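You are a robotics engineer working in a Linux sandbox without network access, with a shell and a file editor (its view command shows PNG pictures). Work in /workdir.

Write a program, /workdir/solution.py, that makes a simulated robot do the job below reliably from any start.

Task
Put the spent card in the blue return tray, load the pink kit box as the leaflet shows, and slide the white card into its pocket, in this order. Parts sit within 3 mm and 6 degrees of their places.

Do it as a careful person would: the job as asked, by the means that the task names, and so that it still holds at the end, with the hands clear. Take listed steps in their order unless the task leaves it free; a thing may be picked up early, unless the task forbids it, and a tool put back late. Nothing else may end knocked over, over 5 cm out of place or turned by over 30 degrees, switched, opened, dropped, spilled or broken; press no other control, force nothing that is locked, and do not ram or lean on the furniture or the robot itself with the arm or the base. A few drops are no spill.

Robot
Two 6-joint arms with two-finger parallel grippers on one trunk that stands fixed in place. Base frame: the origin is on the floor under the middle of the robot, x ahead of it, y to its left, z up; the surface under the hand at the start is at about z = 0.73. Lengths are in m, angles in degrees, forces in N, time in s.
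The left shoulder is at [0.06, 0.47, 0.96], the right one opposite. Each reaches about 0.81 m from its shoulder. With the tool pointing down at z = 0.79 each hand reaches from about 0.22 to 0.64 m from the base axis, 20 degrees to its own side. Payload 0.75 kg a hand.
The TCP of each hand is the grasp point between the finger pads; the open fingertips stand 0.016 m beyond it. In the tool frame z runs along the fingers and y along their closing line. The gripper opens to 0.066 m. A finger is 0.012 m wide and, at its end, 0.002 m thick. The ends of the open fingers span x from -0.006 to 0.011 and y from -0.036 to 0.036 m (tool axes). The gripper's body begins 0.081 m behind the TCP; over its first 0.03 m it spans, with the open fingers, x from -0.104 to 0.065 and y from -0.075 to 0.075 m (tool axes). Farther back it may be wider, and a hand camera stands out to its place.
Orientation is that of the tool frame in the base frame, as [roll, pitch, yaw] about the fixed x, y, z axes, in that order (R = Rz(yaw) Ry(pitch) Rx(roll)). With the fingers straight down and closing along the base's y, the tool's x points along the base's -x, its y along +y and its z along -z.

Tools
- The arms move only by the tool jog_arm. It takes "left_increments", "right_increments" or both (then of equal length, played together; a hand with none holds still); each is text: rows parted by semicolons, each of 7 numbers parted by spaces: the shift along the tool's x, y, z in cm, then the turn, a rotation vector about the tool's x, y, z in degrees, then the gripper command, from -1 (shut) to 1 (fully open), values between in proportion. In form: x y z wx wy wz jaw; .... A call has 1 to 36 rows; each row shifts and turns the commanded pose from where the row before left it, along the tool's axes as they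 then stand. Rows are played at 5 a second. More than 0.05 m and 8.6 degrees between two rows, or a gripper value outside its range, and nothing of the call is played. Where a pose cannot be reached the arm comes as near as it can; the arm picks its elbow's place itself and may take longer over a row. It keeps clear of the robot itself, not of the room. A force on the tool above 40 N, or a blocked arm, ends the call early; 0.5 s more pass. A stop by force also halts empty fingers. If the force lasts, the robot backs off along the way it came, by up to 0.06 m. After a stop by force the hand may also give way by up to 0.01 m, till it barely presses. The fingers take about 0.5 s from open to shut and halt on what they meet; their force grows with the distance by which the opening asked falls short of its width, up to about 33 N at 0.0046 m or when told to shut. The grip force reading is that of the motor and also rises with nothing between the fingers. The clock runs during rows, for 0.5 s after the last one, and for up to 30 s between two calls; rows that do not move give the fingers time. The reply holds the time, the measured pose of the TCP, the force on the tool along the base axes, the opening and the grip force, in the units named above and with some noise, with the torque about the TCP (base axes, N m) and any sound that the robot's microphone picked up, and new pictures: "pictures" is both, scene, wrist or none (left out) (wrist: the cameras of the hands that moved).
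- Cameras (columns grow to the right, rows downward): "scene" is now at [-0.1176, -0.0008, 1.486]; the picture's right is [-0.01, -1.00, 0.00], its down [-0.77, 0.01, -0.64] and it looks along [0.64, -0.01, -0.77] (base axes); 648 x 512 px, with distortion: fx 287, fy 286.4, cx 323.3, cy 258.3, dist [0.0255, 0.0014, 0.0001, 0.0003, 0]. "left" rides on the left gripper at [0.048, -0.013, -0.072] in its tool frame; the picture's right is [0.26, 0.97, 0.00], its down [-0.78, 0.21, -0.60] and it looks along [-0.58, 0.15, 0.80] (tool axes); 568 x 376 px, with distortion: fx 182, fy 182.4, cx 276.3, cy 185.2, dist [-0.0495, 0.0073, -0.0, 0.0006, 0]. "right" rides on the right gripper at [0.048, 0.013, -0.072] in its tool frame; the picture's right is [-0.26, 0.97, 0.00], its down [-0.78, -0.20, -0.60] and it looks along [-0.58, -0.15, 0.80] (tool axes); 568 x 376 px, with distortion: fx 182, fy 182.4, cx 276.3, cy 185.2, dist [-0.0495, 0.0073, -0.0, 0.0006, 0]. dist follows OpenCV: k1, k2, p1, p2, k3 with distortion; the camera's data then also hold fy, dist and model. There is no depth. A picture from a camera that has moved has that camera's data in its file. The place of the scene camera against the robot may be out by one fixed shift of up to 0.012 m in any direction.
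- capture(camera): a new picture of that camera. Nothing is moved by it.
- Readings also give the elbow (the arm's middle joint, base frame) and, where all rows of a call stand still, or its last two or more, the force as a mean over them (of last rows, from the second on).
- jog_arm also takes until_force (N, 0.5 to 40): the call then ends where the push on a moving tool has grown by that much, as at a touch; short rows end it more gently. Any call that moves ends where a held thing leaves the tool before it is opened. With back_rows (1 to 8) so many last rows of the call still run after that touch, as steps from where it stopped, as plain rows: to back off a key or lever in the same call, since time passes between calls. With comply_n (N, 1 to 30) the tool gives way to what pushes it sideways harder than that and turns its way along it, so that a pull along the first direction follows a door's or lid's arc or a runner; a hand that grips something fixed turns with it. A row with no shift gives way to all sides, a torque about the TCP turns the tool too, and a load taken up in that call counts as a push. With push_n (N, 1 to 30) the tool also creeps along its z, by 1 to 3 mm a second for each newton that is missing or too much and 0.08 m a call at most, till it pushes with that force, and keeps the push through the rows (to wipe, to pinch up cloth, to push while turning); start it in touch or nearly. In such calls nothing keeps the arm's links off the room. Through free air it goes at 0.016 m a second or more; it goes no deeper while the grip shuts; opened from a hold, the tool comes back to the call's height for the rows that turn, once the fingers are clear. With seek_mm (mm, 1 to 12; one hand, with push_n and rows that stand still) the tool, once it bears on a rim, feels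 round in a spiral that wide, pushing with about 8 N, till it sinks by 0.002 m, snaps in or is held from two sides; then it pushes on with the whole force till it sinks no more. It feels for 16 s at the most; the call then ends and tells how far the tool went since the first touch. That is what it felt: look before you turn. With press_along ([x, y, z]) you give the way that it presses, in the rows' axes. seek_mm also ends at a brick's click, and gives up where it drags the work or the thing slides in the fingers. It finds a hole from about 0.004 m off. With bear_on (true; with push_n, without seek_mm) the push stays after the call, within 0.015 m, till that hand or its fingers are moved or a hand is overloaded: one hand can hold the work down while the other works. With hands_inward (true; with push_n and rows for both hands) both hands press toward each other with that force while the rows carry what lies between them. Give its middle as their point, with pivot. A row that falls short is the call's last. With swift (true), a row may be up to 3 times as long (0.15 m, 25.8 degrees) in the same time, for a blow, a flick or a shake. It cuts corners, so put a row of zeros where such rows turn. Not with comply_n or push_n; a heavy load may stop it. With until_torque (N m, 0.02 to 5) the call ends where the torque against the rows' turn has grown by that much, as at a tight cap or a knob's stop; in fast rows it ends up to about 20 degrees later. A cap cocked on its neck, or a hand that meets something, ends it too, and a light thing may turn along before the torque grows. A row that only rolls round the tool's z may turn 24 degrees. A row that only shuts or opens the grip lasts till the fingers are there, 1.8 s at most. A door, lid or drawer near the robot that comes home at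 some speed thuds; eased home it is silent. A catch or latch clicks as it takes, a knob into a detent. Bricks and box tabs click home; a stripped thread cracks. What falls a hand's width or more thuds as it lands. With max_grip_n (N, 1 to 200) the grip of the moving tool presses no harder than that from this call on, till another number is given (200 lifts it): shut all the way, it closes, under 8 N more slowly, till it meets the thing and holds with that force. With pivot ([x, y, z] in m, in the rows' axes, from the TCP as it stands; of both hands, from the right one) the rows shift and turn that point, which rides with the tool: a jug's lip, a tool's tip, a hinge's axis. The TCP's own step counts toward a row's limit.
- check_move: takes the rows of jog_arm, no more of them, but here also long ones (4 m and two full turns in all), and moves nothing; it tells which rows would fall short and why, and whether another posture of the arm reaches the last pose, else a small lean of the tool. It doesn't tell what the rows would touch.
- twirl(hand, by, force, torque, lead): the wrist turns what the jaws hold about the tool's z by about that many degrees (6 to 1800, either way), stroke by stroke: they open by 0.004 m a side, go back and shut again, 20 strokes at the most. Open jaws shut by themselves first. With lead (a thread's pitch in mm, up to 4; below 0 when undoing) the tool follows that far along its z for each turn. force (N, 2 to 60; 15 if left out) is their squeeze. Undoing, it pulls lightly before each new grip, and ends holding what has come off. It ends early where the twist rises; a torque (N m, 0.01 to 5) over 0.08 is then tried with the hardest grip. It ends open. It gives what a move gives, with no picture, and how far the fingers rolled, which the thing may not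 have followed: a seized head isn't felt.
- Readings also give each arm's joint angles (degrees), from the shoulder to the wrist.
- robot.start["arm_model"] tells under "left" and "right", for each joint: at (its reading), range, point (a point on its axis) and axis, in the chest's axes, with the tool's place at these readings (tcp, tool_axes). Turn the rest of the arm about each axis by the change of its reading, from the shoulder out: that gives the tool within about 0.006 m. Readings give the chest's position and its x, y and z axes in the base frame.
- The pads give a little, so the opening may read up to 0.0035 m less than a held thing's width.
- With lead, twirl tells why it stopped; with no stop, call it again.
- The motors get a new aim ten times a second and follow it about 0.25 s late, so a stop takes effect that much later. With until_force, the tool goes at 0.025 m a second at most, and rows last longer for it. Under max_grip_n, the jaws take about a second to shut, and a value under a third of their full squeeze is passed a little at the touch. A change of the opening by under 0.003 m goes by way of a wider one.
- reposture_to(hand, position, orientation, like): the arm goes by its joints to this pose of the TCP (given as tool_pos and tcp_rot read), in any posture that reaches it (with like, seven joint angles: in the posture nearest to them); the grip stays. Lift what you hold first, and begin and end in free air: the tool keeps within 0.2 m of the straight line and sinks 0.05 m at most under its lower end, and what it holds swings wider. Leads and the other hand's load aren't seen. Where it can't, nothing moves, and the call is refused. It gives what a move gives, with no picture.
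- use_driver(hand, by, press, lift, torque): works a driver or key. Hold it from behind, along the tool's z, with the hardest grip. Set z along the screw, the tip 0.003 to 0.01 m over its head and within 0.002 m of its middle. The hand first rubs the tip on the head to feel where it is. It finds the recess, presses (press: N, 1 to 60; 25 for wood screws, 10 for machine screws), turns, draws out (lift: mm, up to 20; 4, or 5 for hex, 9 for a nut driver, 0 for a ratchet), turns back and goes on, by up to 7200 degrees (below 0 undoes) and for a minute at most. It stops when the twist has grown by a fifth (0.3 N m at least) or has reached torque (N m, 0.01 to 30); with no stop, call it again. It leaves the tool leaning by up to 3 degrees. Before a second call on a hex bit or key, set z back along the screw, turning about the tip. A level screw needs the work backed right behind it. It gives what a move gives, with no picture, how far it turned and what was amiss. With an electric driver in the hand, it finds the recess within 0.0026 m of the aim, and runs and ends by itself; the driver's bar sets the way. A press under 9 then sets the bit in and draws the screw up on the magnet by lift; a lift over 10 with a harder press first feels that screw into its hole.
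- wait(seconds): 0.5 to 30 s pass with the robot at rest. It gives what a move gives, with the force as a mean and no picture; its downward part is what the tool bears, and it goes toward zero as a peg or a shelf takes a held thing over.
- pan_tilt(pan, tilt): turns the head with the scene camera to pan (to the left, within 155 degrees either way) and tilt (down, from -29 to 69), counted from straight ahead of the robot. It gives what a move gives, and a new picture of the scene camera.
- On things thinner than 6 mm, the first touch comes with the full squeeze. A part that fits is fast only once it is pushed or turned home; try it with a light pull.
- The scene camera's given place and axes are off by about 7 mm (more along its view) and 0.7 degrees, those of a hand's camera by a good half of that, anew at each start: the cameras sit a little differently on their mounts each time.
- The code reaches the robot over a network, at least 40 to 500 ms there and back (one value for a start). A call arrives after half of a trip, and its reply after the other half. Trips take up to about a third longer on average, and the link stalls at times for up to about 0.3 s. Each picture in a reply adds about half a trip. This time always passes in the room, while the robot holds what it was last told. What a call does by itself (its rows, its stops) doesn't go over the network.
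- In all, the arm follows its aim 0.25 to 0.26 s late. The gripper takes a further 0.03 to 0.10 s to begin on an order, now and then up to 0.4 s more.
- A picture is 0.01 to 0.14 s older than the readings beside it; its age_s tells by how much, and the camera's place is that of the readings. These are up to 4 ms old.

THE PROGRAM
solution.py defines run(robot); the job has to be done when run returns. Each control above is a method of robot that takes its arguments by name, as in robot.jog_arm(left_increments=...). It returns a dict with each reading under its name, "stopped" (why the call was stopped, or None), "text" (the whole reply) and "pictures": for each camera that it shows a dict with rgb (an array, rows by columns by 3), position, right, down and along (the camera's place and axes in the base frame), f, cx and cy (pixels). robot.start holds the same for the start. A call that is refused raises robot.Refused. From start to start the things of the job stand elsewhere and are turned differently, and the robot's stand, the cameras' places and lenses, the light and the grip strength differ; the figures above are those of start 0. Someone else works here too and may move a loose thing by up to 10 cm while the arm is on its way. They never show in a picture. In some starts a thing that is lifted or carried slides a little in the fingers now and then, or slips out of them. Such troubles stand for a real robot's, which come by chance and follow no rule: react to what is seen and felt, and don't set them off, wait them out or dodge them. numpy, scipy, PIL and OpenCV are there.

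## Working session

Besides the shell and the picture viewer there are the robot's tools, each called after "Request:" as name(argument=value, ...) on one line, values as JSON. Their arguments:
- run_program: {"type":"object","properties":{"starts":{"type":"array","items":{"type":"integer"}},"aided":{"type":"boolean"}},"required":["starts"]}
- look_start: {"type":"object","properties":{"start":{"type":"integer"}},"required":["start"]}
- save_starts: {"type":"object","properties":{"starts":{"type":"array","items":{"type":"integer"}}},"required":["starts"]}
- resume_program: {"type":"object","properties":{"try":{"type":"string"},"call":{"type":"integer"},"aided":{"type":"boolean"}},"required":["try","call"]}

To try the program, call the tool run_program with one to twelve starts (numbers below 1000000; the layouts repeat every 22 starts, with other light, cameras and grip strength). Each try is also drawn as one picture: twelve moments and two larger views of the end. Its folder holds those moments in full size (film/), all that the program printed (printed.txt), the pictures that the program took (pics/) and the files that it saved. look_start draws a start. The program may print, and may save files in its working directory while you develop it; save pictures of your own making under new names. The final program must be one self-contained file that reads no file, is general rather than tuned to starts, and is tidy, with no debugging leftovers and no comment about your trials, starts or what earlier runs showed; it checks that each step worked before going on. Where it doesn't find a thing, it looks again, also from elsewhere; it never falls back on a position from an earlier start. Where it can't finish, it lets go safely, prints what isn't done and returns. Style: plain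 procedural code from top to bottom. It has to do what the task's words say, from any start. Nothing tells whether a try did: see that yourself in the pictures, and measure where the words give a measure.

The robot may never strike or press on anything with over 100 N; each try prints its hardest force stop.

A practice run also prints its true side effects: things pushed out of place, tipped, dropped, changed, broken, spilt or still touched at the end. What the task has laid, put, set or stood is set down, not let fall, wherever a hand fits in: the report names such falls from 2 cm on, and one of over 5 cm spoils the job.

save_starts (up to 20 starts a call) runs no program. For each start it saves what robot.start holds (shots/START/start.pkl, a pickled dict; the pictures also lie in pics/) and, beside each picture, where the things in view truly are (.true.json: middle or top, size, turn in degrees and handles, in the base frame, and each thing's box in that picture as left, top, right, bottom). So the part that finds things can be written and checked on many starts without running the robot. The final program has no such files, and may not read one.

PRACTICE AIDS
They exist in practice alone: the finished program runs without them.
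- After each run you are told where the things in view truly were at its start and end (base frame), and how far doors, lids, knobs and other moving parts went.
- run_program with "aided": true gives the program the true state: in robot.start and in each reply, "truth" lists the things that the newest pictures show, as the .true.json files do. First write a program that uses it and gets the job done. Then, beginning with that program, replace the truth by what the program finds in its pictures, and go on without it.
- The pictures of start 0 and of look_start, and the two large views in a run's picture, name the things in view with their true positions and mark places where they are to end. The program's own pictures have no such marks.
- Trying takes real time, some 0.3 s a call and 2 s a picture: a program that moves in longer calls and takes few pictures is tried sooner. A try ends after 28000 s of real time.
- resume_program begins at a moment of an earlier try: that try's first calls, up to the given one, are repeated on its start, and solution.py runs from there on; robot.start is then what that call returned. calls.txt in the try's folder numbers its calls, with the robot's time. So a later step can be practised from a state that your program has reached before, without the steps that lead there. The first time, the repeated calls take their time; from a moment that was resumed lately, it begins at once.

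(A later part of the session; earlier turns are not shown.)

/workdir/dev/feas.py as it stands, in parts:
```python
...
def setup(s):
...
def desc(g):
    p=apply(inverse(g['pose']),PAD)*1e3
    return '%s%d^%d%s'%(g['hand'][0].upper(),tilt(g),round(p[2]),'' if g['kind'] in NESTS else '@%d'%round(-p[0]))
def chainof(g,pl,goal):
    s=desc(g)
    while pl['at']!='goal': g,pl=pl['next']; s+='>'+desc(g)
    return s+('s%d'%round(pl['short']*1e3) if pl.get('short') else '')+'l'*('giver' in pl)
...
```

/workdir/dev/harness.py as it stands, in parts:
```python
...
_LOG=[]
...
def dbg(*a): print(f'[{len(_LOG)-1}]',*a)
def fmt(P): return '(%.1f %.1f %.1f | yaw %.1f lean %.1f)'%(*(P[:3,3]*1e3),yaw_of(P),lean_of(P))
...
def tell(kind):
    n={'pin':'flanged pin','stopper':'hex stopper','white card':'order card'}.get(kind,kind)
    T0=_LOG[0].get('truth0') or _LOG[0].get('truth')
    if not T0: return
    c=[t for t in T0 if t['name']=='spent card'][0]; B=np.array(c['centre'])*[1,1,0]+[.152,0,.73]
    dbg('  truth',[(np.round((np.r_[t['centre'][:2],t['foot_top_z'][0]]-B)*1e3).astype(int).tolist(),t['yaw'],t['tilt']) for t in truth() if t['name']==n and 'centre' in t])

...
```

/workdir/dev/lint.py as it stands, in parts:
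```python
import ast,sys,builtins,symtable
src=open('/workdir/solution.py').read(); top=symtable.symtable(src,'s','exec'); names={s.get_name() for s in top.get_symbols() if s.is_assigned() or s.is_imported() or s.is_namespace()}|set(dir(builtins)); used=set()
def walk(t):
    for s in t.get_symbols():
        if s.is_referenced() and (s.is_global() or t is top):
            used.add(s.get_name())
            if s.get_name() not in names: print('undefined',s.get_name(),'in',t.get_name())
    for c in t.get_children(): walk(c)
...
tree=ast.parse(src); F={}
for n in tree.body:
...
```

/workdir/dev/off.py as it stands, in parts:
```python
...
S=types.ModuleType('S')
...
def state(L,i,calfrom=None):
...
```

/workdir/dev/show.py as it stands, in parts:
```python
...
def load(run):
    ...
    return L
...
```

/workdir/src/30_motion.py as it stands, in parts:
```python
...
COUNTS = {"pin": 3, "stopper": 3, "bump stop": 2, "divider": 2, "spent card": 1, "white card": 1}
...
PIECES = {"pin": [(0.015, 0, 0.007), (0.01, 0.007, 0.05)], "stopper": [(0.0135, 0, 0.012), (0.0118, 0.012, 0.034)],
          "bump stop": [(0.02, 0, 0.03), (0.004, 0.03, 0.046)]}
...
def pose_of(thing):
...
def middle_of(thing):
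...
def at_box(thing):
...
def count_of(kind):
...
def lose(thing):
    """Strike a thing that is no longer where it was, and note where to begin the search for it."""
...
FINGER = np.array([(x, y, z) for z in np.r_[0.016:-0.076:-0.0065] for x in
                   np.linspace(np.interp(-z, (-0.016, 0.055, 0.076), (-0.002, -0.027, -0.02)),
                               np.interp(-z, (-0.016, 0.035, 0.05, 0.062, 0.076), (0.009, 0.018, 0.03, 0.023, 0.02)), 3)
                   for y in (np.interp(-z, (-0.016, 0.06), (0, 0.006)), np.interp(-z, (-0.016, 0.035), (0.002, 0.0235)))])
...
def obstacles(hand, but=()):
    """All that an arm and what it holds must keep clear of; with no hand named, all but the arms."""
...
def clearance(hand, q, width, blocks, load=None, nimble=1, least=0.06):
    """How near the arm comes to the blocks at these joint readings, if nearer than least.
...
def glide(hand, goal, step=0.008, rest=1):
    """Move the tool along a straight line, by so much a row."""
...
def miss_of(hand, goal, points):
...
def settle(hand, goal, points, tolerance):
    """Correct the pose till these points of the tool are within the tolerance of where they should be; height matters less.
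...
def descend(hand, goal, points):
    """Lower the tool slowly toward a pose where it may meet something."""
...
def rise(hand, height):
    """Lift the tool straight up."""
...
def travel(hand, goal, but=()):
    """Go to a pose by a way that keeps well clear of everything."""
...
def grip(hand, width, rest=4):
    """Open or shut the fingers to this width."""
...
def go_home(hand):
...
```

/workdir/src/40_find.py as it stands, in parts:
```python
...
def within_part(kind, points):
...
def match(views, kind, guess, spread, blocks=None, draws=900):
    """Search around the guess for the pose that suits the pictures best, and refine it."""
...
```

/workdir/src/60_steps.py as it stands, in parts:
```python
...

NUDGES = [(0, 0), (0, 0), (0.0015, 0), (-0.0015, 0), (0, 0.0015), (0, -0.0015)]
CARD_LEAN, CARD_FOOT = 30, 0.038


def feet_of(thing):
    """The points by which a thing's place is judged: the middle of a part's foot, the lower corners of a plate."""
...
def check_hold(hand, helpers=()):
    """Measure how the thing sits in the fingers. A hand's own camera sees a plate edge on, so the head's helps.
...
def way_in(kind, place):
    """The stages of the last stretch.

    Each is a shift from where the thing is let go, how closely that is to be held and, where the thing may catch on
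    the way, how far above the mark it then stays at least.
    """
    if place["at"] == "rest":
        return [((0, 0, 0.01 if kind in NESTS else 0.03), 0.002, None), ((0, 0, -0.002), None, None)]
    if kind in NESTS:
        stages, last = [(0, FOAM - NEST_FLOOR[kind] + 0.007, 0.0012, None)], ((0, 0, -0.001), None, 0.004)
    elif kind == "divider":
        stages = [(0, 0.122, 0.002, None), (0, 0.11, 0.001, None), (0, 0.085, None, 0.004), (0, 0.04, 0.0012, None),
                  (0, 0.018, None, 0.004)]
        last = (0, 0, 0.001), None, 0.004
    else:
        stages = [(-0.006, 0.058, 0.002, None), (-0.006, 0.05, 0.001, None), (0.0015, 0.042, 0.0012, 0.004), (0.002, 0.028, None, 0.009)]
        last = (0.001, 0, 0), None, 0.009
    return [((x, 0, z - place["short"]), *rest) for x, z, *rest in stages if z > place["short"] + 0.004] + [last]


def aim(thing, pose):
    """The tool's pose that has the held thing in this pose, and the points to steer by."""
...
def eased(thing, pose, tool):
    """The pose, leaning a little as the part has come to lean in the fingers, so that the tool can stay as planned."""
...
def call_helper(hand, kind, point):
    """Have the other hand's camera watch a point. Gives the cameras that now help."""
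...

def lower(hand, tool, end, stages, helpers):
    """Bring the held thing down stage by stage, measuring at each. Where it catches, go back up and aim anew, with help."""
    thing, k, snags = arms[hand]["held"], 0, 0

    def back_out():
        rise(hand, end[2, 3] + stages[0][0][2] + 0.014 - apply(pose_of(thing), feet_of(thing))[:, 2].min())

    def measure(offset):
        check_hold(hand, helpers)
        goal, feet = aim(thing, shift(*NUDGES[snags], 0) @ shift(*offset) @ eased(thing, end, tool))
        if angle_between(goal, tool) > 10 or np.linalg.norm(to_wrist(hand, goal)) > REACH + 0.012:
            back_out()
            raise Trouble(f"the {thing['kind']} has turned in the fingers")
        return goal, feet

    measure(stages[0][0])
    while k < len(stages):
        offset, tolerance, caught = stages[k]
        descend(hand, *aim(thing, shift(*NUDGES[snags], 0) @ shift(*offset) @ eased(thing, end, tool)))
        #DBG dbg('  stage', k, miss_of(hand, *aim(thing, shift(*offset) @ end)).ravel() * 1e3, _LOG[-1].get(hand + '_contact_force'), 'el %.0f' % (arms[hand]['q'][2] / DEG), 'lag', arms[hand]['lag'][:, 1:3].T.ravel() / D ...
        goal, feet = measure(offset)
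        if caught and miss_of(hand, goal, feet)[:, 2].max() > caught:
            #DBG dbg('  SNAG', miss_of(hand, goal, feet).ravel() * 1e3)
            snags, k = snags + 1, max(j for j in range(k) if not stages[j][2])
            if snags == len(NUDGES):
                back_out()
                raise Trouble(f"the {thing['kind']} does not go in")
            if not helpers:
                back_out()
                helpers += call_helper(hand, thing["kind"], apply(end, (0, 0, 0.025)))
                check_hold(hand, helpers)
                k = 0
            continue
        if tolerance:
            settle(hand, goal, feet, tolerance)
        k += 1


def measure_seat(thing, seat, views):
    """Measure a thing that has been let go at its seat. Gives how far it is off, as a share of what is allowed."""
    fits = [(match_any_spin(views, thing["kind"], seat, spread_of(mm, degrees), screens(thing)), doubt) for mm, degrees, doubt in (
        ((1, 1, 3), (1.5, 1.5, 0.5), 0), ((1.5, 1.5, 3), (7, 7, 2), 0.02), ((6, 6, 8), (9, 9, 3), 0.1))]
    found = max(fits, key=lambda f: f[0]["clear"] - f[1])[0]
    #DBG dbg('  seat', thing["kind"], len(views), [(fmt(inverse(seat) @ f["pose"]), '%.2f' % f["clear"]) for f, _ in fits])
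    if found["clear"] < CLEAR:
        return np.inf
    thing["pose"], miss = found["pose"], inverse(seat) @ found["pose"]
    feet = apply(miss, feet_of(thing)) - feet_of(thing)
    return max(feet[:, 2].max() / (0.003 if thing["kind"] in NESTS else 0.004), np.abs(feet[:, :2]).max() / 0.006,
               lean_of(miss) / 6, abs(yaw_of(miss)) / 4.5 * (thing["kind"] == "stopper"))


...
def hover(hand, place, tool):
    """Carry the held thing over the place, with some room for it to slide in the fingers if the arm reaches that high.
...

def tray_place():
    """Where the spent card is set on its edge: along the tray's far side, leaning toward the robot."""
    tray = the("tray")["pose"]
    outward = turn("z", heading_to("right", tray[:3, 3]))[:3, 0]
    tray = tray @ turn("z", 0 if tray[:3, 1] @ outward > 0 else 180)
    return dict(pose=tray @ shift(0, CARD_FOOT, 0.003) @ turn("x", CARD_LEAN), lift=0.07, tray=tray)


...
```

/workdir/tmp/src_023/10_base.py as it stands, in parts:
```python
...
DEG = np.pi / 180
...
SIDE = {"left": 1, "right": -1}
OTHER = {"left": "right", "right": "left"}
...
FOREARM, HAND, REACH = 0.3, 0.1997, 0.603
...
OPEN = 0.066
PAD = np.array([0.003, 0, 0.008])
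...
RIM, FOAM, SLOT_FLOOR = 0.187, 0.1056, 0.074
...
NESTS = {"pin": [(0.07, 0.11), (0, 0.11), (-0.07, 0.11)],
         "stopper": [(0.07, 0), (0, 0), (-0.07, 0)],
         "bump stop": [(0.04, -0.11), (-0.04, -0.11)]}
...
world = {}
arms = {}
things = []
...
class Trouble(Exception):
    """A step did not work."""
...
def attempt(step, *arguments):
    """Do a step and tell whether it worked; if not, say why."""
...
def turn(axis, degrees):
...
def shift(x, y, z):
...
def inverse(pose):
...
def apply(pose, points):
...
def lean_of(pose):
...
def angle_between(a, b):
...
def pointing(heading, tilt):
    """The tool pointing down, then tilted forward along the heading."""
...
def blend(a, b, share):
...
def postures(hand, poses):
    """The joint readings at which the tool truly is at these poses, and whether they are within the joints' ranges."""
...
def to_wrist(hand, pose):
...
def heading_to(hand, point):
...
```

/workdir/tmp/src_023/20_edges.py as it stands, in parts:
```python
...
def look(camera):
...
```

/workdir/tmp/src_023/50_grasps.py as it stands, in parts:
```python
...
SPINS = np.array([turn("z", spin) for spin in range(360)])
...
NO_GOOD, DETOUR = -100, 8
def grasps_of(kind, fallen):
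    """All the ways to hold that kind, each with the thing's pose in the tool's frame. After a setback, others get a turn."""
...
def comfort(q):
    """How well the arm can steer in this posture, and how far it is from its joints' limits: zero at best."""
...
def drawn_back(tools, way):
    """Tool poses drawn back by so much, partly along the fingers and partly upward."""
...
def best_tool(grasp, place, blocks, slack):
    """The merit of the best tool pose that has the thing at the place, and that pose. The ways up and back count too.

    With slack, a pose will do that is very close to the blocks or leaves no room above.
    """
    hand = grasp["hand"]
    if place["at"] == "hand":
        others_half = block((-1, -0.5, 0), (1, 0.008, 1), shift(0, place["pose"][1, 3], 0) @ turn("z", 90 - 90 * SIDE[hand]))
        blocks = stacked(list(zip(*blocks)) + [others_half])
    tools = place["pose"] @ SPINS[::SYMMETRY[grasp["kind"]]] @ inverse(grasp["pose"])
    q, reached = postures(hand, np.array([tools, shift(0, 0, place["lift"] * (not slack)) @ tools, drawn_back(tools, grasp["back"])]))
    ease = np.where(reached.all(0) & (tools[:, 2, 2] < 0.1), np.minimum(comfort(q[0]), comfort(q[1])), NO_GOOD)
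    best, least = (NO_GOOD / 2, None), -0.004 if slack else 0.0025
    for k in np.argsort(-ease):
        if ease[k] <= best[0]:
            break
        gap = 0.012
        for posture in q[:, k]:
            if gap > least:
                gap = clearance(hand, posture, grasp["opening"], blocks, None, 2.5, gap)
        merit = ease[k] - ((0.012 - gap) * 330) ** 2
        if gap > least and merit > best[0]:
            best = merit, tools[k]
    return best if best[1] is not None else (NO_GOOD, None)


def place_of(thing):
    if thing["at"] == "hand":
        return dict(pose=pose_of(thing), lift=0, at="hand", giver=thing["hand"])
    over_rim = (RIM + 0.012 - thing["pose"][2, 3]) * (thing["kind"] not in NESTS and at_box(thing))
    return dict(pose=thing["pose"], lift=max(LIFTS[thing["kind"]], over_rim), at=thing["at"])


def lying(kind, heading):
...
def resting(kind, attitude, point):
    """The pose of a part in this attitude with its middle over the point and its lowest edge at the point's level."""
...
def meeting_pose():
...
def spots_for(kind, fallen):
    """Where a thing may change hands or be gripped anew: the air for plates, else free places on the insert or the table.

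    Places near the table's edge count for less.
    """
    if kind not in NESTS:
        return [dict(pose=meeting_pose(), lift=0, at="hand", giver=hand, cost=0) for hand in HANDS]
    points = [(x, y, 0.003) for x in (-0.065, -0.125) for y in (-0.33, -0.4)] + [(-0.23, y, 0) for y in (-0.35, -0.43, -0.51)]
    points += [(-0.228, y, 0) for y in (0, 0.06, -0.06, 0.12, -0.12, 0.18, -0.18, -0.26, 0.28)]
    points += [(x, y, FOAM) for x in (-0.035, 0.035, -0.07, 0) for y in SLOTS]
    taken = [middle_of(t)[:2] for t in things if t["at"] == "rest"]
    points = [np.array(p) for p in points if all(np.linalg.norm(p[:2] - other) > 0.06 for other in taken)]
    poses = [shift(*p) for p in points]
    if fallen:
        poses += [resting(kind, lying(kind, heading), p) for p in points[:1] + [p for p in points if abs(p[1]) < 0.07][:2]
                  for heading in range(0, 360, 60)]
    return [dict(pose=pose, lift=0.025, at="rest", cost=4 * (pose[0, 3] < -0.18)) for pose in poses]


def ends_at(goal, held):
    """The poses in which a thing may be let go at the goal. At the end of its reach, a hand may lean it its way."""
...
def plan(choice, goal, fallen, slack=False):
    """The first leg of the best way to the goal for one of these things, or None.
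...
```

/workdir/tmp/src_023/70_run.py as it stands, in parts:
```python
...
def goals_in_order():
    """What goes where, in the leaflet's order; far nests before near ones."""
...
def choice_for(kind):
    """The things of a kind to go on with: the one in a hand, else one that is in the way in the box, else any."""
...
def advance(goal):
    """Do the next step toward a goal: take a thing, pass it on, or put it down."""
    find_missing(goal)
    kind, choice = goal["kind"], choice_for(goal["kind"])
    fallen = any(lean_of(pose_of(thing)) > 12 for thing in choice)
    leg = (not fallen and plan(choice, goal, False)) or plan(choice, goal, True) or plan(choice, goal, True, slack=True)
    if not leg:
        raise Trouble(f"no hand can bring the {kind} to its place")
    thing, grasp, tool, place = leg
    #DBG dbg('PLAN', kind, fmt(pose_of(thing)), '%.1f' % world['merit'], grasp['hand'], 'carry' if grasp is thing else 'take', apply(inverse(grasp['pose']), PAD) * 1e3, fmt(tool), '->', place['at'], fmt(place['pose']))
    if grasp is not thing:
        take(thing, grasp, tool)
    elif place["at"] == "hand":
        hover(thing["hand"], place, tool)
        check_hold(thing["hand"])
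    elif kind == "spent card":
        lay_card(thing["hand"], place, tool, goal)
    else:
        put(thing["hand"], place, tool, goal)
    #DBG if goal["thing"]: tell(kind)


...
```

```bash
cd /workdir && cp -r src tmp/src_026 && python3 - <<'E'
def sub(f,a,b):
    s=open(f).read(); assert s.count(a)==1,(f,a,s.count(a)); open(f,'w').write(s.replace(a,b))
f='src/60_steps.py'
s=open(f).read()
a=s.index('def lower('); b=s.index('def measure_seat(')
s=s[:a]+'''def lower(hand, tool, end, stages, helpers):
    """Bring the held thing down stage by stage, measuring at each. Where it catches, go back up and aim anew, with help.

    A plate that catches with one corner is next tried a little toward the other.
    """
    thing, k, snags, along = arms[hand]["held"], 0, 0, 0

    def target(offset):
        return aim(thing, shift(*offset) @ eased(thing, end, tool) @ shift(along, 0, 0) @ shift(*NUDGES[snags], 0))

    def back_out():
        rise(hand, end[2, 3] + stages[0][0][2] + 0.014 - apply(pose_of(thing), feet_of(thing))[:, 2].min())

    check_hold(hand, helpers)
    while k < len(stages):
        offset, tolerance, caught = stages[k]
        goal, feet = target(offset)
        if angle_between(goal, tool) > (16 if caught else 10) or np.linalg.norm(to_wrist(hand, goal)) > REACH + 0.012:
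            back_out()
            raise Trouble(f"the {thing['kind']} has turned in the fingers")
        descend(hand, goal, feet)
        #DBG dbg('  stage', k, miss_of(hand, goal, feet).ravel() * 1e3, _LOG[-1].get(hand + '_contact_force'), 'el %.0f' % (arms[hand]['q'][2] / DEG), 'lag', arms[hand]['lag'][:, 1:3].T.ravel() / DEG)
        check_hold(hand, helpers)
        goal, feet = target(offset)
        above = miss_of(hand, goal, feet)[:, 2]
        skew = (above[-1] - above[0]) * (np.ptp(above) > 0.006)
        if caught and (skew or above.max() > caught):
            #DBG dbg('  SNAG', miss_of(hand, goal, feet).ravel() * 1e3)
            snags, k = snags + 1, max(j for j in range(k) if not stages[j][2])
            along = np.clip(along + 0.0012 * np.sign(skew), -0.0024, 0.0024)
            if snags == len(NUDGES):
                back_out()
                raise Trouble(f"the {thing['kind']} does not go in")
            if not helpers:
                back_out()
                helpers += call_helper(hand, thing["kind"], apply(end, (0, 0, 0.025)))
                check_hold(hand, helpers)
                k = 0
            continue
        if tolerance and angle_between(goal, tool) < 10:
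            settle(hand, goal, feet, tolerance)
        k += 1


'''+s[b:]
open(f,'w').write(s)
sub(f,'NUDGES = [(0, 0), (0, 0), (0.0015, 0), (-0.0015, 0), (0, 0.0015), (0, -0.0015)]','NUDGES = [(0, 0), (0, 0), (0, 0.0013), (0, -0.0013), (0.0013, 0), (-0.0013, 0)]')
sub(f,'''        stages = [(-0.006, 0.058, 0.002, None), (-0.006, 0.05, 0.001, None), (0.0015, 0.042, 0.0012, 0.004), (0.002, 0.028, None, 0.009)]
''','''        stages = [(-0.006, 0.058, 0.002, None), (-0.006, 0.05, 0.001, None), (0.0015, 0.042, 0.0012, 0.005),
                  (0.002, 0.028, None, 0.009), (0.002, 0.018, None, 0.009)]
''')
sub(f,'''def tray_place():''','''def best_shove(thing):
    """How shut fingertips best get behind a part and draw it toward the open: the hand and three tool poses, or None."""
    middle, blocks, best = middle_of(thing), obstacles(None, [thing]), (NO_GOOD / 2, None)
    top = max(apply(thing["pose"], (0, 0, z))[2] + radius * np.sin(lean_of(thing["pose"]) * DEG) for radius, _, z in PIECES[thing["kind"]])
    x, y = (OPEN_FOAM if at_box(thing) else OPEN_TABLE) - middle[:2]
    for hand, aside, tilt, roll in itertools.product(HANDS, range(-75, 76, 25), range(-30, 61, 15), (-90, -45, 0, 45, 90)):
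        tips = pointing(heading_to(hand, middle) + aside, tilt) @ turn("z", roll) @ shift(-PAD[0], 0, -FINGER[0, 2])
        for swerve, depth, behind in itertools.product((0, -40, 40), (0.012, 0.007, 0.003), (0.008, 0.012, 0.017, 0.024, 0.033)):
            way = turn("z", np.arctan2(y, x) / DEG + swerve)[:3, 0]
            start = shift(*(middle - behind * way)[:2], top - depth) @ tips
            merit = 600 * depth - (swerve / 30) ** 2 - 30 * behind
            if merit < best[0] or within_part(thing["kind"], apply(inverse(thing["pose"]) @ start, FINGER)).any():
                continue
            poses = np.array([drawn_back(start, 0.045), start, shift(*(behind + 0.025) * way) @ start])
            q, reached = postures(hand, poses)
            merit += comfort(q).min()
            if reached.all() and merit > best[0] and all(clearance(hand, posture, 0, blocks, None, 2, 0.005) > 0.004 for posture in q):
                best = merit, (hand, *poses)
    return best[1]


def shove(thing, hand, above, start, end):
    """Draw a part out of a corner where no hand gets round it. It is then looked for anew."""
    go_home(OTHER[hand])
    grip(hand, 0, rest=0)
    travel(hand, above)
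    look(hand)
    glide(hand, blend(above, start, 0.7))
    descend(hand, start, FINGER[1:2])
    lose(thing)
    glide(hand, end, 0.004)
    glide(hand, drawn_back(end, 0.045))
    grip(hand, OPEN)


def tray_place():''')
sub(f,'''CARD_LEAN, CARD_FOOT = 30, 0.038
''','''CARD_LEAN, CARD_FOOT = 30, 0.038
OPEN_FOAM, OPEN_TABLE = np.array([-0.02, 0]), np.array([-0.12, -0.36])
''')
f='src/50_grasps.py'
sub(f,'''shift(0, place["pose"][1, 3], 0) @ turn("z", 90 - 90 * SIDE[hand]))''','''shift(0, place["border"], 0) @ turn("z", 90 - 90 * SIDE[hand]))''')
sub(f,'''at="hand", giver=thing["hand"])''','''at="hand", giver=thing["hand"], border=thing.get("border", 0))''')
sub(f,'''        return [dict(pose=meeting_pose(), lift=0, at="hand", giver=hand, cost=0) for hand in HANDS]''',
'''        return [dict(pose=meeting_pose(), lift=0, at="hand", giver=hand, border=meeting_pose()[1, 3] - SIDE[hand] * more, cost=40 * more)
                for hand in HANDS for more in (0, 0.025, 0.05)[:3 if fallen else 1]]''')
sub(f,'''    Places near the table's edge count for less.
''','''    In the air, each hand keeps to its side of a border. Places near the table's edge count for less.
''')
f='src/70_run.py'
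sub(f,'''    leg = (not fallen and plan(choice, goal, False)) or plan(choice, goal, True) or plan(choice, goal, True, slack=True)
    if not leg:
''','''    leg = (not fallen and plan(choice, goal, False)) or plan(choice, goal, True)
    way = not leg and kind in NESTS and choice[0]["at"] == "rest" and best_shove(choice[0])
    if way:
        #DBG dbg('SHOVE', kind, fmt(choice[0]["pose"]), way[0], fmt(way[2]), fmt(way[3]))
        shove(choice[0], *way)
        raise Trouble(f"the {kind} lay where no hand gets round it")
    leg = leg or plan(choice, goal, True, slack=True)
    if not leg:
''')
sub(f,'''        hover(thing["hand"], place, tool)
''','''        thing["border"] = place["border"]
        hover(thing["hand"], place, tool)
''')
E
cat > dev/t10.py <<'E'
import sys,time; sys.path.insert(0,'/workdir/dev')
from feas import *
L=load('26.127'); state(L,563,564); t=S.arms['left']['held']; goal=goals_in_order()[-1]
for f in (False,True):
    t0=time.time(); leg=plan([t],goal,f); print(f,leg and (chainof(leg[1],leg[3],goal),leg[3].get('border')),S.world['merit'],time.time()-t0)
E
OPENBLAS_NUM_THREADS=1 python3 dev/t10.py
```

```text
False None -90.0 0.3810536861419678
True None -90.0 0.5177247524261475
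```

```bash
cd /workdir && cat >> dev/t10.py <<'E'
print(apply(inverse(t['pose']),PAD)*1e3,tilt(t),t['back'],t['opening'])
B=obstacles(None,[t])
for p in spots_for('white card',True)[3:]+ends_at(goal,t):
    tools=p['pose']@SPINS[::180]@inverse(t['pose']); q,r=postures('left',tools)
    print(p.get('border'),best_tool(t,p,B,True)[0],r,(q/DEG).round(),[round(clearance('left',x,.019,B,None,2.5)*1e3) for x in q if not np.isnan(x).any()])
p=spots_for('white card',True)[5]
for g in grasps_of('white card',True):
    if g['hand']=='right':
        m=best_tool(g,p,B,False)[0]
        if m>-50: print(desc(g),round(m,1),[round(best_tool(g,e,B,False)[0],1) for e in ends_at(goal,None)],end='; ')
E
OPENBLAS_NUM_THREADS=1 python3 dev/t10.py | cut -c1-1500
```

```text
False None -90.0 0.3886077404022217
True None -90.0 0.5311973094940186
[-58.05  -0.37  57.37] -14 0.04 0.019
-0.003980509146089771 -100 [False False] [[-58.  nan  nan  nan  nan  nan]
 [-58.  nan  nan  nan  nan  nan]] []
-0.028980509146089774 -100 [False False] [[-58.  nan  nan  nan  nan  nan]
 [-58.  nan  nan  nan  nan  nan]] []
-0.053980509146089775 -100 [False False] [[-58.  nan  nan  nan  nan  nan]
 [-58.  nan  nan  nan  nan  nan]] []
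None -100 [False  True] [[-54.  nan  nan  nan  nan  nan]
 [-54.  57.  24.  13. 110.  39.]] [5]
None -100 [False  True] [[-54.  nan  nan  nan  nan  nan]
 [-54.  60.  15.  14. 115.  40.]] [35]
R46^59@80 -0.4 [np.float64(-2.7), np.float64(-0.9)]; R39^59@95 -0.3 [np.float64(-2.7), np.float64(-0.6)]; R46^59@95 -0.5 [np.float64(-2.8), np.float64(-0.9)]; R53^59@80 -0.7 [np.float64(-2.7), np.float64(-1.3)]; R53^59@95 -0.7 [np.float64(-2.7), np.float64(-1.4)]; R59^59@80 -0.9 [np.float64(-4.0), np.float64(-1.9)]; R59^59@95 -1.0 [np.float64(-4.0), np.float64(-1.9)]; R65^59@80 -1.3 [np.float64(-7.3), np.float64(-3.8)]; R65^59@95 -1.3 [np.float64(-7.3), np.float64(-3.8)]; R72^59@80 -1.9 [np.float64(-12.2), np.float64(-8.3)]; R72^59@95 -1.9 [np.float64(-12.2), np.float64(-8.3)]; R46^65@80 -0.4 [np.float64(-0.9), np.float64(-0.8)]; R39^65@95 -0.3 [np.float64(-0.6), np.float64(-0.6)]; R46^65@95 -0.4 [np.float64(-1.0), np.float64(-0.9)]; R53^65@80 -0.6 [np.float64(-1.4), np.float64(-1.3)]; R53^65@95 -0.7 [np.float64(-1.5), np.float64(-1.3)]; R59^65@80 -0.9 [np.float64(-1.9), np.float64(-1.8)]; R59^65@95 -0.9 [np.float64(-2.0), np.float64(-1.8)]; R65^65@80 -1.3 [np.float64(-5.5), np.float64(-2.4)]; R65^65@95 -1.3 [np.float64(-5.5), np.float64(-2.4)]; R72^65@80 -1.8 [np.float64(-9.0), np.float64(-6.7)]; R72^65@95 -1.8 [np.float64(-9.0), np.float64(-6.8)]; 
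```

```bash
cd /workdir && python3 - <<'E'
def sub(f,a,b):
    s=open(f).read(); assert s.count(a)==1,(f,a,s.count(a)); open(f,'w').write(s.replace(a,b))
f='src/50_grasps.py'
sub(f,'''        return [dict(pose=meeting_pose(), lift=0, at="hand", giver=hand, border=meeting_pose()[1, 3] - SIDE[hand] * more, cost=40 * more)
                for hand in HANDS for more in (0, 0.025, 0.05)[:3 if fallen else 1]]''',
'''        ways = list(itertools.product((0, 0.04), (0, 15, -15, 30, -30))) if fallen else [(0, 0)]
        return [dict(pose=meeting_pose() @ turn("y", tip), lift=0, at="hand", giver=hand, cost=40 * more + abs(tip) / 15,
                     border=meeting_pose()[1, 3] - SIDE[hand] * more) for hand in HANDS for more, tip in ways]''')
E
cat > dev/t10.py <<'E'
import sys,time; sys.path.insert(0,'/workdir/dev')
from feas import *
L=load('26.127'); state(L,563,564); t=S.arms['left']['held']; goal=goals_in_order()[-1]; P=t['pose'].copy()
for dx in (0,.06):
  for r in (0,10,-15,-30,-45):
    t['pose']=shift(*PAD)@turn('y',r)@shift(*-PAD)@P@shift(-dx,0,0)
    t0=time.time(); leg=plan([t],goal,False) or plan([t],goal,True); print(desc(t),leg and (chainof(leg[1],leg[3],goal),leg[3].get('border')),S.world['merit'],time.time()-t0)
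E
OPENBLAS_NUM_THREADS=1 python3 dev/t10.py
cat > dev/mc2.py <<'E'
import sys,time,re; sys.path.insert(0,'/workdir/dev')
from feas import *
for ln in open('/workdir/tmp/mc1.txt'):
    if 'FAIL' not in ln and 'slack' not in ln: continue
    m=re.match(r'(\d+) \[.*?\] ([a-z ]+) (wall|foam|table) \[(.*?)\] head (\S+) lean (\S+)',ln); s=int(m[1]); kind=m[2]; p=np.array(m[4].split(),float)/1e3
    setup(s); S.things[:]=[t for t in S.things if t['kind']!='spent card']
    att=lying(kind,float(m[5])) if 80<float(m[6])<100 else turn('z',float(m[5]))@turn('y',float(m[6]))
    t=dict(kind=kind,at='rest',pose=resting(kind,att,np.r_[p[:2],FOAM])); S.things.append(t); t0=time.time(); w=best_shove(t)
    if w:
        a,b=apply(w[2],(PAD[0],0,.016)),apply(w[3],(PAD[0],0,.016))
    print(s,kind,m[4],m[5],m[6],w and (w[0],((a-middle_of(t))*1e3).round(),((b-a)*1e3).round(),round(180-lean_of(w[2]))),'%.0fs'%(time.time()-t0),flush=True)
E
OPENBLAS_NUM_THREADS=1 timeout 500 python3 dev/mc2.py | sed -E 's/ +/ /g; s/array//g'
```

```text
L-14^57@58 None -90.0 3.92177152633667
L-4^57@58 ('L-4^57@58', None) -3.1046206039033053 0.09590578079223633
L-29^57@58 ('L-29^57@58s12', None) -5.174750461020389 0.15694236755371094
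L-44^57@58 ('L-44^57@58s12', None) -4.416549429795445 0.1572580337524414
L-59^57@58 None -90.0 3.981506586074829
L-14^57@-2 ('L-14^57@-2s12', None) -5.339372134012038 0.10249876976013184
L-4^57@-2 ('L-4^57@-2>R59^59@95', np.float64(-0.04398050914608977)) -22.122452104990845 3.907573938369751
L-29^57@-2 ('L-29^57@-2s12', None) -4.787239202162209 0.13978910446166992
L-44^57@-2 ('L-44^57@-2s12', None) -4.104224481692775 0.09865570068359375
L-59^57@-2 ('L-59^57@-2>R16^59@95', np.float64(-0.04398050914608977)) -16.21743910901504 2.5052192211151123
7 stopper -119. -5. 119. -90 94 ('left', ([-6., -5., 11.]), ([24., 22., 0.]), 30) 8s
21 pin 74. 39. 118. -136 97 ('left', ([30., 13., 5.]), ([-54., -22., 0.]), 45) 3s
17 bump stop 38. 151. 126. 22 90 ('left', ([10., 6., 8.]), ([-32., -18., 0.]), 30) 5s
12 stopper 119. 133. 119. -89 94 None 4s
12 pin 71. 159. 118. 4 97 None 7s
14 stopper 108. -153. 119. 75 94 None 5s
20 stopper 112. 52. 119. 35 94 ('left', ([11., 21., 2.]), ([-23., -43., 0.]), 45) 4s
10 pin 87. -152. 118. 8 97 ('right', ([ 5., -7., 14.]), ([-19., 27., 0.]), 30) 4s
18 bump stop -77. -125. 126. 19 90 ('right', ([ 6., -23., 8.]), ([-13., 47., 0.]), 15) 2s
21 bump stop 110. 78. 126. -96 90 ('left', ([11., 31., 8.]), ([-19., -55., 0.]), 60) 3s
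15 stopper -112. 104. 119. 151 94 ('left', ([-0., 17., 2.]), ([ 1., -42., 0.]), 15) 5s
14 bump stop -97. 152. 126. 174 90 ('left', ([-11., 5., 13.]), ([ 34., -15., 0.]), 0) 6s
5 stopper -74. -115. 123. -90 180 ('right', ([ -7., -15., -2.]), ([18., 38., 0.]), 15) 2s
2 bump stop 14. 152. 126. 176 90 ('right', ([-8., 15., 8.]), ([ 19., -37., 0.]), 60) 4s
3 pin 114. -79. 118. -100 97 ('right', ([10., -6., 10.]), ([-32., 19., 0.]), 45) 5s
17 bump stop -108. 141. 126. 81 90 ('left', ([-6., 10., 8.]), ([ 20., -31., 0.]), 0) 3s
17 stopper 36. -159. 119. -4 94 None 6s
11 stopper -118. 1. 119. -85 94 ('left', ([-6., -5., 11.]), ([25., 21., 0.]), 30) 8s
5 stopper -119. -117. 119. 92 94 None 7s
21 stopper -107. 5. 119. 179 94 ('left', ([-14., -10., 11.]), ([34., 25., 0.]), 45) 6s
18 pin 56. -103. 118. -54 97 ('right', ([ 8., -2., 14.]), ([-32., 8., 0.]), 60) 6s
3 pin -111. -158. 131. -90 180 None 6s
21 pin -44. -151. 118. 162 97 ('right', ([-6., -5., 10.]), ([25., 22., 0.]), 15) 4s
12 stopper 119. 127. 119. -82 94 None 5s
6 bump stop 38. 152. 126. 2 90 ('left', ([10., 6., 8.]), ([-32., -18., 0.]), 30) 6s
9 stopper -94. 158. 119. -3 94 ('left', ([ 2., 8., 11.]), ([ -8., -32., 0.]), 30) 7s
19 pin 77. -154. 118. 171 97 None 5s
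14 bump stop 111. -99. 126. -70 90 ('right', ([ 4., -17., 13.]), ([-9., 41., 0.]), 60) 3s
3 pin -16. -159. 118. -8 97 ('left', ([ 0., -8., 14.]), ([-1., 33., 0.]), 45) 5s
7 pin 96. -67. 118. -26 97 ('right', ([ 6., -16., 5.]), ([-14., 39., 0.]), 60) 2s
11 bump stop -81. -151. 126. -16 90 ('left', ([ -6., -16., 17.]), ([16., 39., 0.]), 30) 6s
14 bump stop 112. -45. 126. 83 90 ('right', ([11., 4., 17.]), ([-35., -13., 0.]), 60) 4s
19 stopper -119. 35. 119. 97 94 None 6s
14 stopper 87. -159. 119. -178 94 None 5s
14 stopper -119. 89. 119. -89 94 None 6s
14 stopper 117. -19. 119. 75 94 None 5s
3 pin 71. -155. 118. 174 97 ('right', ([ 8., -3., 14.]), ([-31., 11., 0.]), 30) 6s
12 stopper 54. 159. 119. -1 94 None 7s
10 pin 114. -117. 118. 99 97 ('right', ([12., -0., 5.]), ([-37., 1., 0.]), 30) 3s
18 stopper 119. 54. 119. 87 94 ('left', ([ 8., 15., 11.]), ([-20., -37., 0.]), 60) 5s
12 bump stop -98. -44. 126. -90 90 ('right', ([ -4., -11., 8.]), ([13., 35., 0.]), 30) 3s
15 pin 36. 143. 118. -63 97 ('left', ([15., 8., 5.]), ([-37., -20., 0.]), 45) 5s
3 pin -104. -126. 118. -23 97 ('right', ([-4., -7., 10.]), ([18., 27., 0.]), 15) 3s
9 stopper -94. -150. 119. 161 94 ('right', ([ -5., -11., 11.]), ([16., 33., 0.]), 15) 6s
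20 stopper -93. -137. 123. -90 180 ('right', ([ 5., -23., 2.]), ([-10., 48., 0.]), 15) 6s
```

```bash
cd /workdir && python3 - <<'E'
def sub(f,a,b):
    s=open(f).read(); assert s.count(a)==1,(f,a,s.count(a)); open(f,'w').write(s.replace(a,b))
f='src/60_steps.py'
sub(f,'''itertools.product((0, -40, 40), (0.012, 0.007, 0.003), (0.008, 0.012, 0.017, 0.024, 0.033)):''','''itertools.product((0, -40, 40, -75, 75), (0.012, 0.007, 0.004, 0.002), (0.002, 0.006, 0.011, 0.017, 0.024, 0.033)):''')
sub(f,'''            merit = 600 * depth - (swerve / 30) ** 2 - 30 * behind
''','''            merit = 1000 * depth - (swerve / 25) ** 2 - 30 * behind
''')
sub(f,'''    descend(hand, start, FINGER[1:2])
    lose(thing)
    glide(hand, end, 0.004)
''','''    descend(hand, shift(0, 0, -0.002) @ start, FINGER[1:2])
    lose(thing)
    glide(hand, shift(0, 0, -0.002) @ end, 0.004)
''')
E
cat > dev/t10.py <<'E'
import sys,time; sys.path.insert(0,'/workdir/dev')
from feas import *
L=load('26.127'); state(L,563,564); t=S.arms['left']['held']; goal=goals_in_order()[-1]; P=t['pose'].copy()
B=obstacles(None,[t]); G=[g for g in grasps_of('white card',True) if g['hand']=='right']
for p in spots_for('white card',True):
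    if p['giver']!='left': continue
    tools=p['pose']@SPINS[::180]@inverse(t['pose']); q,r=postures('left',np.array([tools,drawn_back(tools,.04)]))
    print('%.3f'%p['border'],round(p['cost'],1),best_tool(t,p,B,True)[0],r.ravel(),(q[0]/DEG).round().tolist(),max((round(best_tool(g,p,B,False)[0]),desc(g)) for g in G))
E
OPENBLAS_NUM_THREADS=1 python3 dev/t10.py;  grep -n "None" /dev/null; sed -i "s/if 'FAIL' not in ln and 'slack' not in ln: continue/if 'FAIL' not in ln or 'bump' in ln: continue/" dev/mc2.py;  OPENBLAS_NUM_THREADS=1 timeout 500 python3 dev/mc2.py | sed -E 's/ +/ /g; s/array//g'
```

```text
-0.004 0.0 -100 [False False False False] [[-58.0, nan, nan, nan, nan, nan], [-58.0, nan, nan, nan, nan, nan]] (0, 'R46^65@95')
-0.004 1.0 -100 [ True  True  True  True] [[-54.0, 36.0, 39.0, -17.0, 84.0, -145.0], [-54.0, 31.0, 47.0, 2.0, 102.0, 36.0]] (0, 'R65^65@95')
-0.004 1.0 -100 [False False False False] [[-61.0, nan, nan, nan, nan, nan], [-62.0, nan, nan, nan, nan, nan]] (0, 'R8^65@95')
-0.004 2.0 -100 [ True  True  True  True] [[-49.0, 21.0, 68.0, -32.0, 62.0, -130.0], [-49.0, 19.0, 72.0, -9.0, 78.0, 41.0]] (0, 'R72^65@95')
-0.004 2.0 -100 [False False False False] [[-64.0, nan, nan, nan, nan, nan], [-64.0, nan, nan, nan, nan, nan]] (0, 'R8^65@95')
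-0.044 1.6 -100 [False False False False] [[-58.0, nan, nan, nan, nan, nan], [-58.0, nan, nan, nan, nan, nan]] (0, 'R46^65@95')
-0.044 2.6 -100 [ True  True  True  True] [[-54.0, 36.0, 39.0, -17.0, 84.0, -145.0], [-54.0, 31.0, 47.0, 2.0, 102.0, 36.0]] (0, 'R65^65@95')
-0.044 2.6 -100 [False False False False] [[-61.0, nan, nan, nan, nan, nan], [-62.0, nan, nan, nan, nan, nan]] (0, 'R32^65@60')
-0.044 3.6 -0.09138686609904839 [ True  True  True  True] [[-49.0, 21.0, 68.0, -32.0, 62.0, -130.0], [-49.0, 19.0, 72.0, -9.0, 78.0, 41.0]] (-100, 'R8^65@95')
-0.044 3.6 -100 [False False False False] [[-64.0, nan, nan, nan, nan, nan], [-64.0, nan, nan, nan, nan, nan]] (0, 'R8^65@95')
12 stopper 119. 133. 119. -89 94 None 11s
12 pin 71. 159. 118. 4 97 None 18s
14 stopper 108. -153. 119. 75 94 None 11s
10 pin 87. -152. 118. 8 97 ('right', ([ 1., -2., 13.]), ([-16., 22., 0.]), 30) 6s
17 stopper 36. -159. 119. -4 94 None 13s
11 stopper -118. 1. 119. -85 94 ('left', ([-6., 23., 2.]), ([ 12., -47., 0.]), 45) 11s
5 stopper -119. -117. 119. 92 94 ('right', ([-2., 1., 12.]), ([ 24., -12., 0.]), 15) 15s
18 pin 56. -103. 118. -54 97 ('right', ([11., -3., 13.]), ([-35., 8., 0.]), 60) 11s
12 stopper 119. 127. 119. -82 94 None 12s
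9 stopper -94. 158. 119. -3 94 ('left', ([-5., 10., 10.]), ([ 15., -33., 0.]), 30) 11s
19 pin 77. -154. 118. 171 97 None 15s
3 pin -16. -159. 118. -8 97 ('right', ([ 0., -2., 13.]), ([-1., 27., 0.]), 30) 6s
19 stopper -119. 35. 119. 97 94 None 14s
14 stopper 87. -159. 119. -178 94 None 12s
14 stopper 117. -19. 119. 75 94 ('right', ([ 3., -24., 12.]), ([-6., 49., 0.]), 60) 12s
3 pin 71. -155. 118. 174 97 ('right', ([ 1., -2., 13.]), ([-14., 23., 0.]), 30) 7s
12 stopper 54. 159. 119. -1 94 None 13s
18 stopper 119. 54. 119. 87 94 ('left', ([10., 4., 12.]), ([-34., -13., 0.]), 60) 11s
```

```bash
cd /workdir && sed -i 's/itertools.product((0, 0.04), (0, 15, -15, 30, -30))/itertools.product((0, 0.02, 0.04), (0, 15, -15, 30, -30))/' src/50_grasps.py && cat > dev/t10.py <<'E'
import sys,time; sys.path.insert(0,'/workdir/dev')
from feas import *
L=load('26.127'); state(L,563,564); t=S.arms['left']['held']; goal=goals_in_order()[-1]; P=t['pose'].copy()
for dx in (0,.06):
  for r in (0,3,-45):
    t['pose']=shift(*PAD)@turn('y',r)@shift(*-PAD)@P@shift(-dx,0,0)
    t0=time.time(); leg=plan([t],goal,False) or plan([t],goal,True); print(desc(t),leg and (chainof(leg[1],leg[3],goal),leg[3].get('border')),S.world['merit'],time.time()-t0)
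E
OPENBLAS_NUM_THREADS=1 python3 dev/t10.py
cat > dev/e14.py <<'E'

# experiment: let each part fall once on its way, to practise the recovery
_follow,_hover,_plan,_achieve=follow,hover,plan,achieve
_X=dict(arm=False,left=0,R=None,force=False)
def follow(hand,path,rest=0):
    if not _X['arm']: return _follow(hand,path,rest)
    _X['arm']=False; n=max(1,int(_X['R'].uniform(.1,1)*len(path))); th=arms[hand]['held']
    _follow(hand,path[:n]); arms[hand]['jaw']=min(1,2*(arms[hand]['width']+.012)/OPEN-1); dbg('DROP',th['kind'],fmt(pose_of(th)))
    lose(th); _follow(hand,path[n:n+3] or path[-1:],rest=5); _X['force']=True
    world['robot'].capture(camera='scene'); tell(th['kind'])
    raise Trouble('dropped on purpose')
def hover(hand,place,tool):
    if _X['left'] and arms[hand]['held']['kind'] in NESTS and place['at']=='goal': _X['arm']=True; _X['left']=0
    _hover(hand,place,tool)
def plan(choice,goal,fallen,slack=False):
    if _X['force'] and fallen and choice[0]['at']=='rest' and at_box(choice[0]) and lean_of(choice[0]['pose'])>12 and not slack:
        _X['force']=False
        if _X['R'].random()<.6: return None
    return _plan(choice,goal,fallen,slack)
def achieve(goal):
    k=goal['kind']
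    if _X['R'] is None: _X['R']=np.random.default_rng(int(abs(world['base'][0,3])*1e7))
    if k not in NESTS and k!='spent card': return
    if not any(t['kind']==k and t['at']!='goal' for t in things) and count_of(k)==COUNTS[k]: return
    _X['left']=_X['R'].random()<{'pin':.6,'stopper':.5,'bump stop':1}.get(k,0)
    try: _achieve(goal)
    except DeadEnd as e:
        dbg('DEADEND',e); world['robot'].capture(camera='scene'); tell(k)
        for h in HANDS:
            if arms[h]['held'] is not None: attempt(set_aside,h)
        if count_of(k)<COUNTS[k]: COUNTS[k]=count_of(k)
        else: choice_for(k)[0]['at']='goal'
E
./build.sh dev dev/e14.py; python3 dev/lint.py
```

```text
L-14^57@58 ('L-14^57@58>R72^59@95s12', np.float64(-0.02398050914608977)) -28.743689943998824 5.55040717124939
L-11^57@58 ('L-11^57@58>R72^59@95s12', np.float64(-0.02398050914608977)) -28.4463174253698 4.976507186889648
L-59^57@58 None -90.0 5.091712713241577
L-14^57@-2 ('L-14^57@-2s12', None) -5.339372134012038 0.10061454772949219
L-11^57@-2 ('L-11^57@-2s12', None) -5.416123874836189 0.09576058387756348
L-59^57@-2 ('L-59^57@-2>R32^59@80', np.float64(-0.02398050914608977)) -15.904036003257174 2.9280447959899902
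2305 solution.py
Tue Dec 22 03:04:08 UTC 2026
unused ['restore']
```

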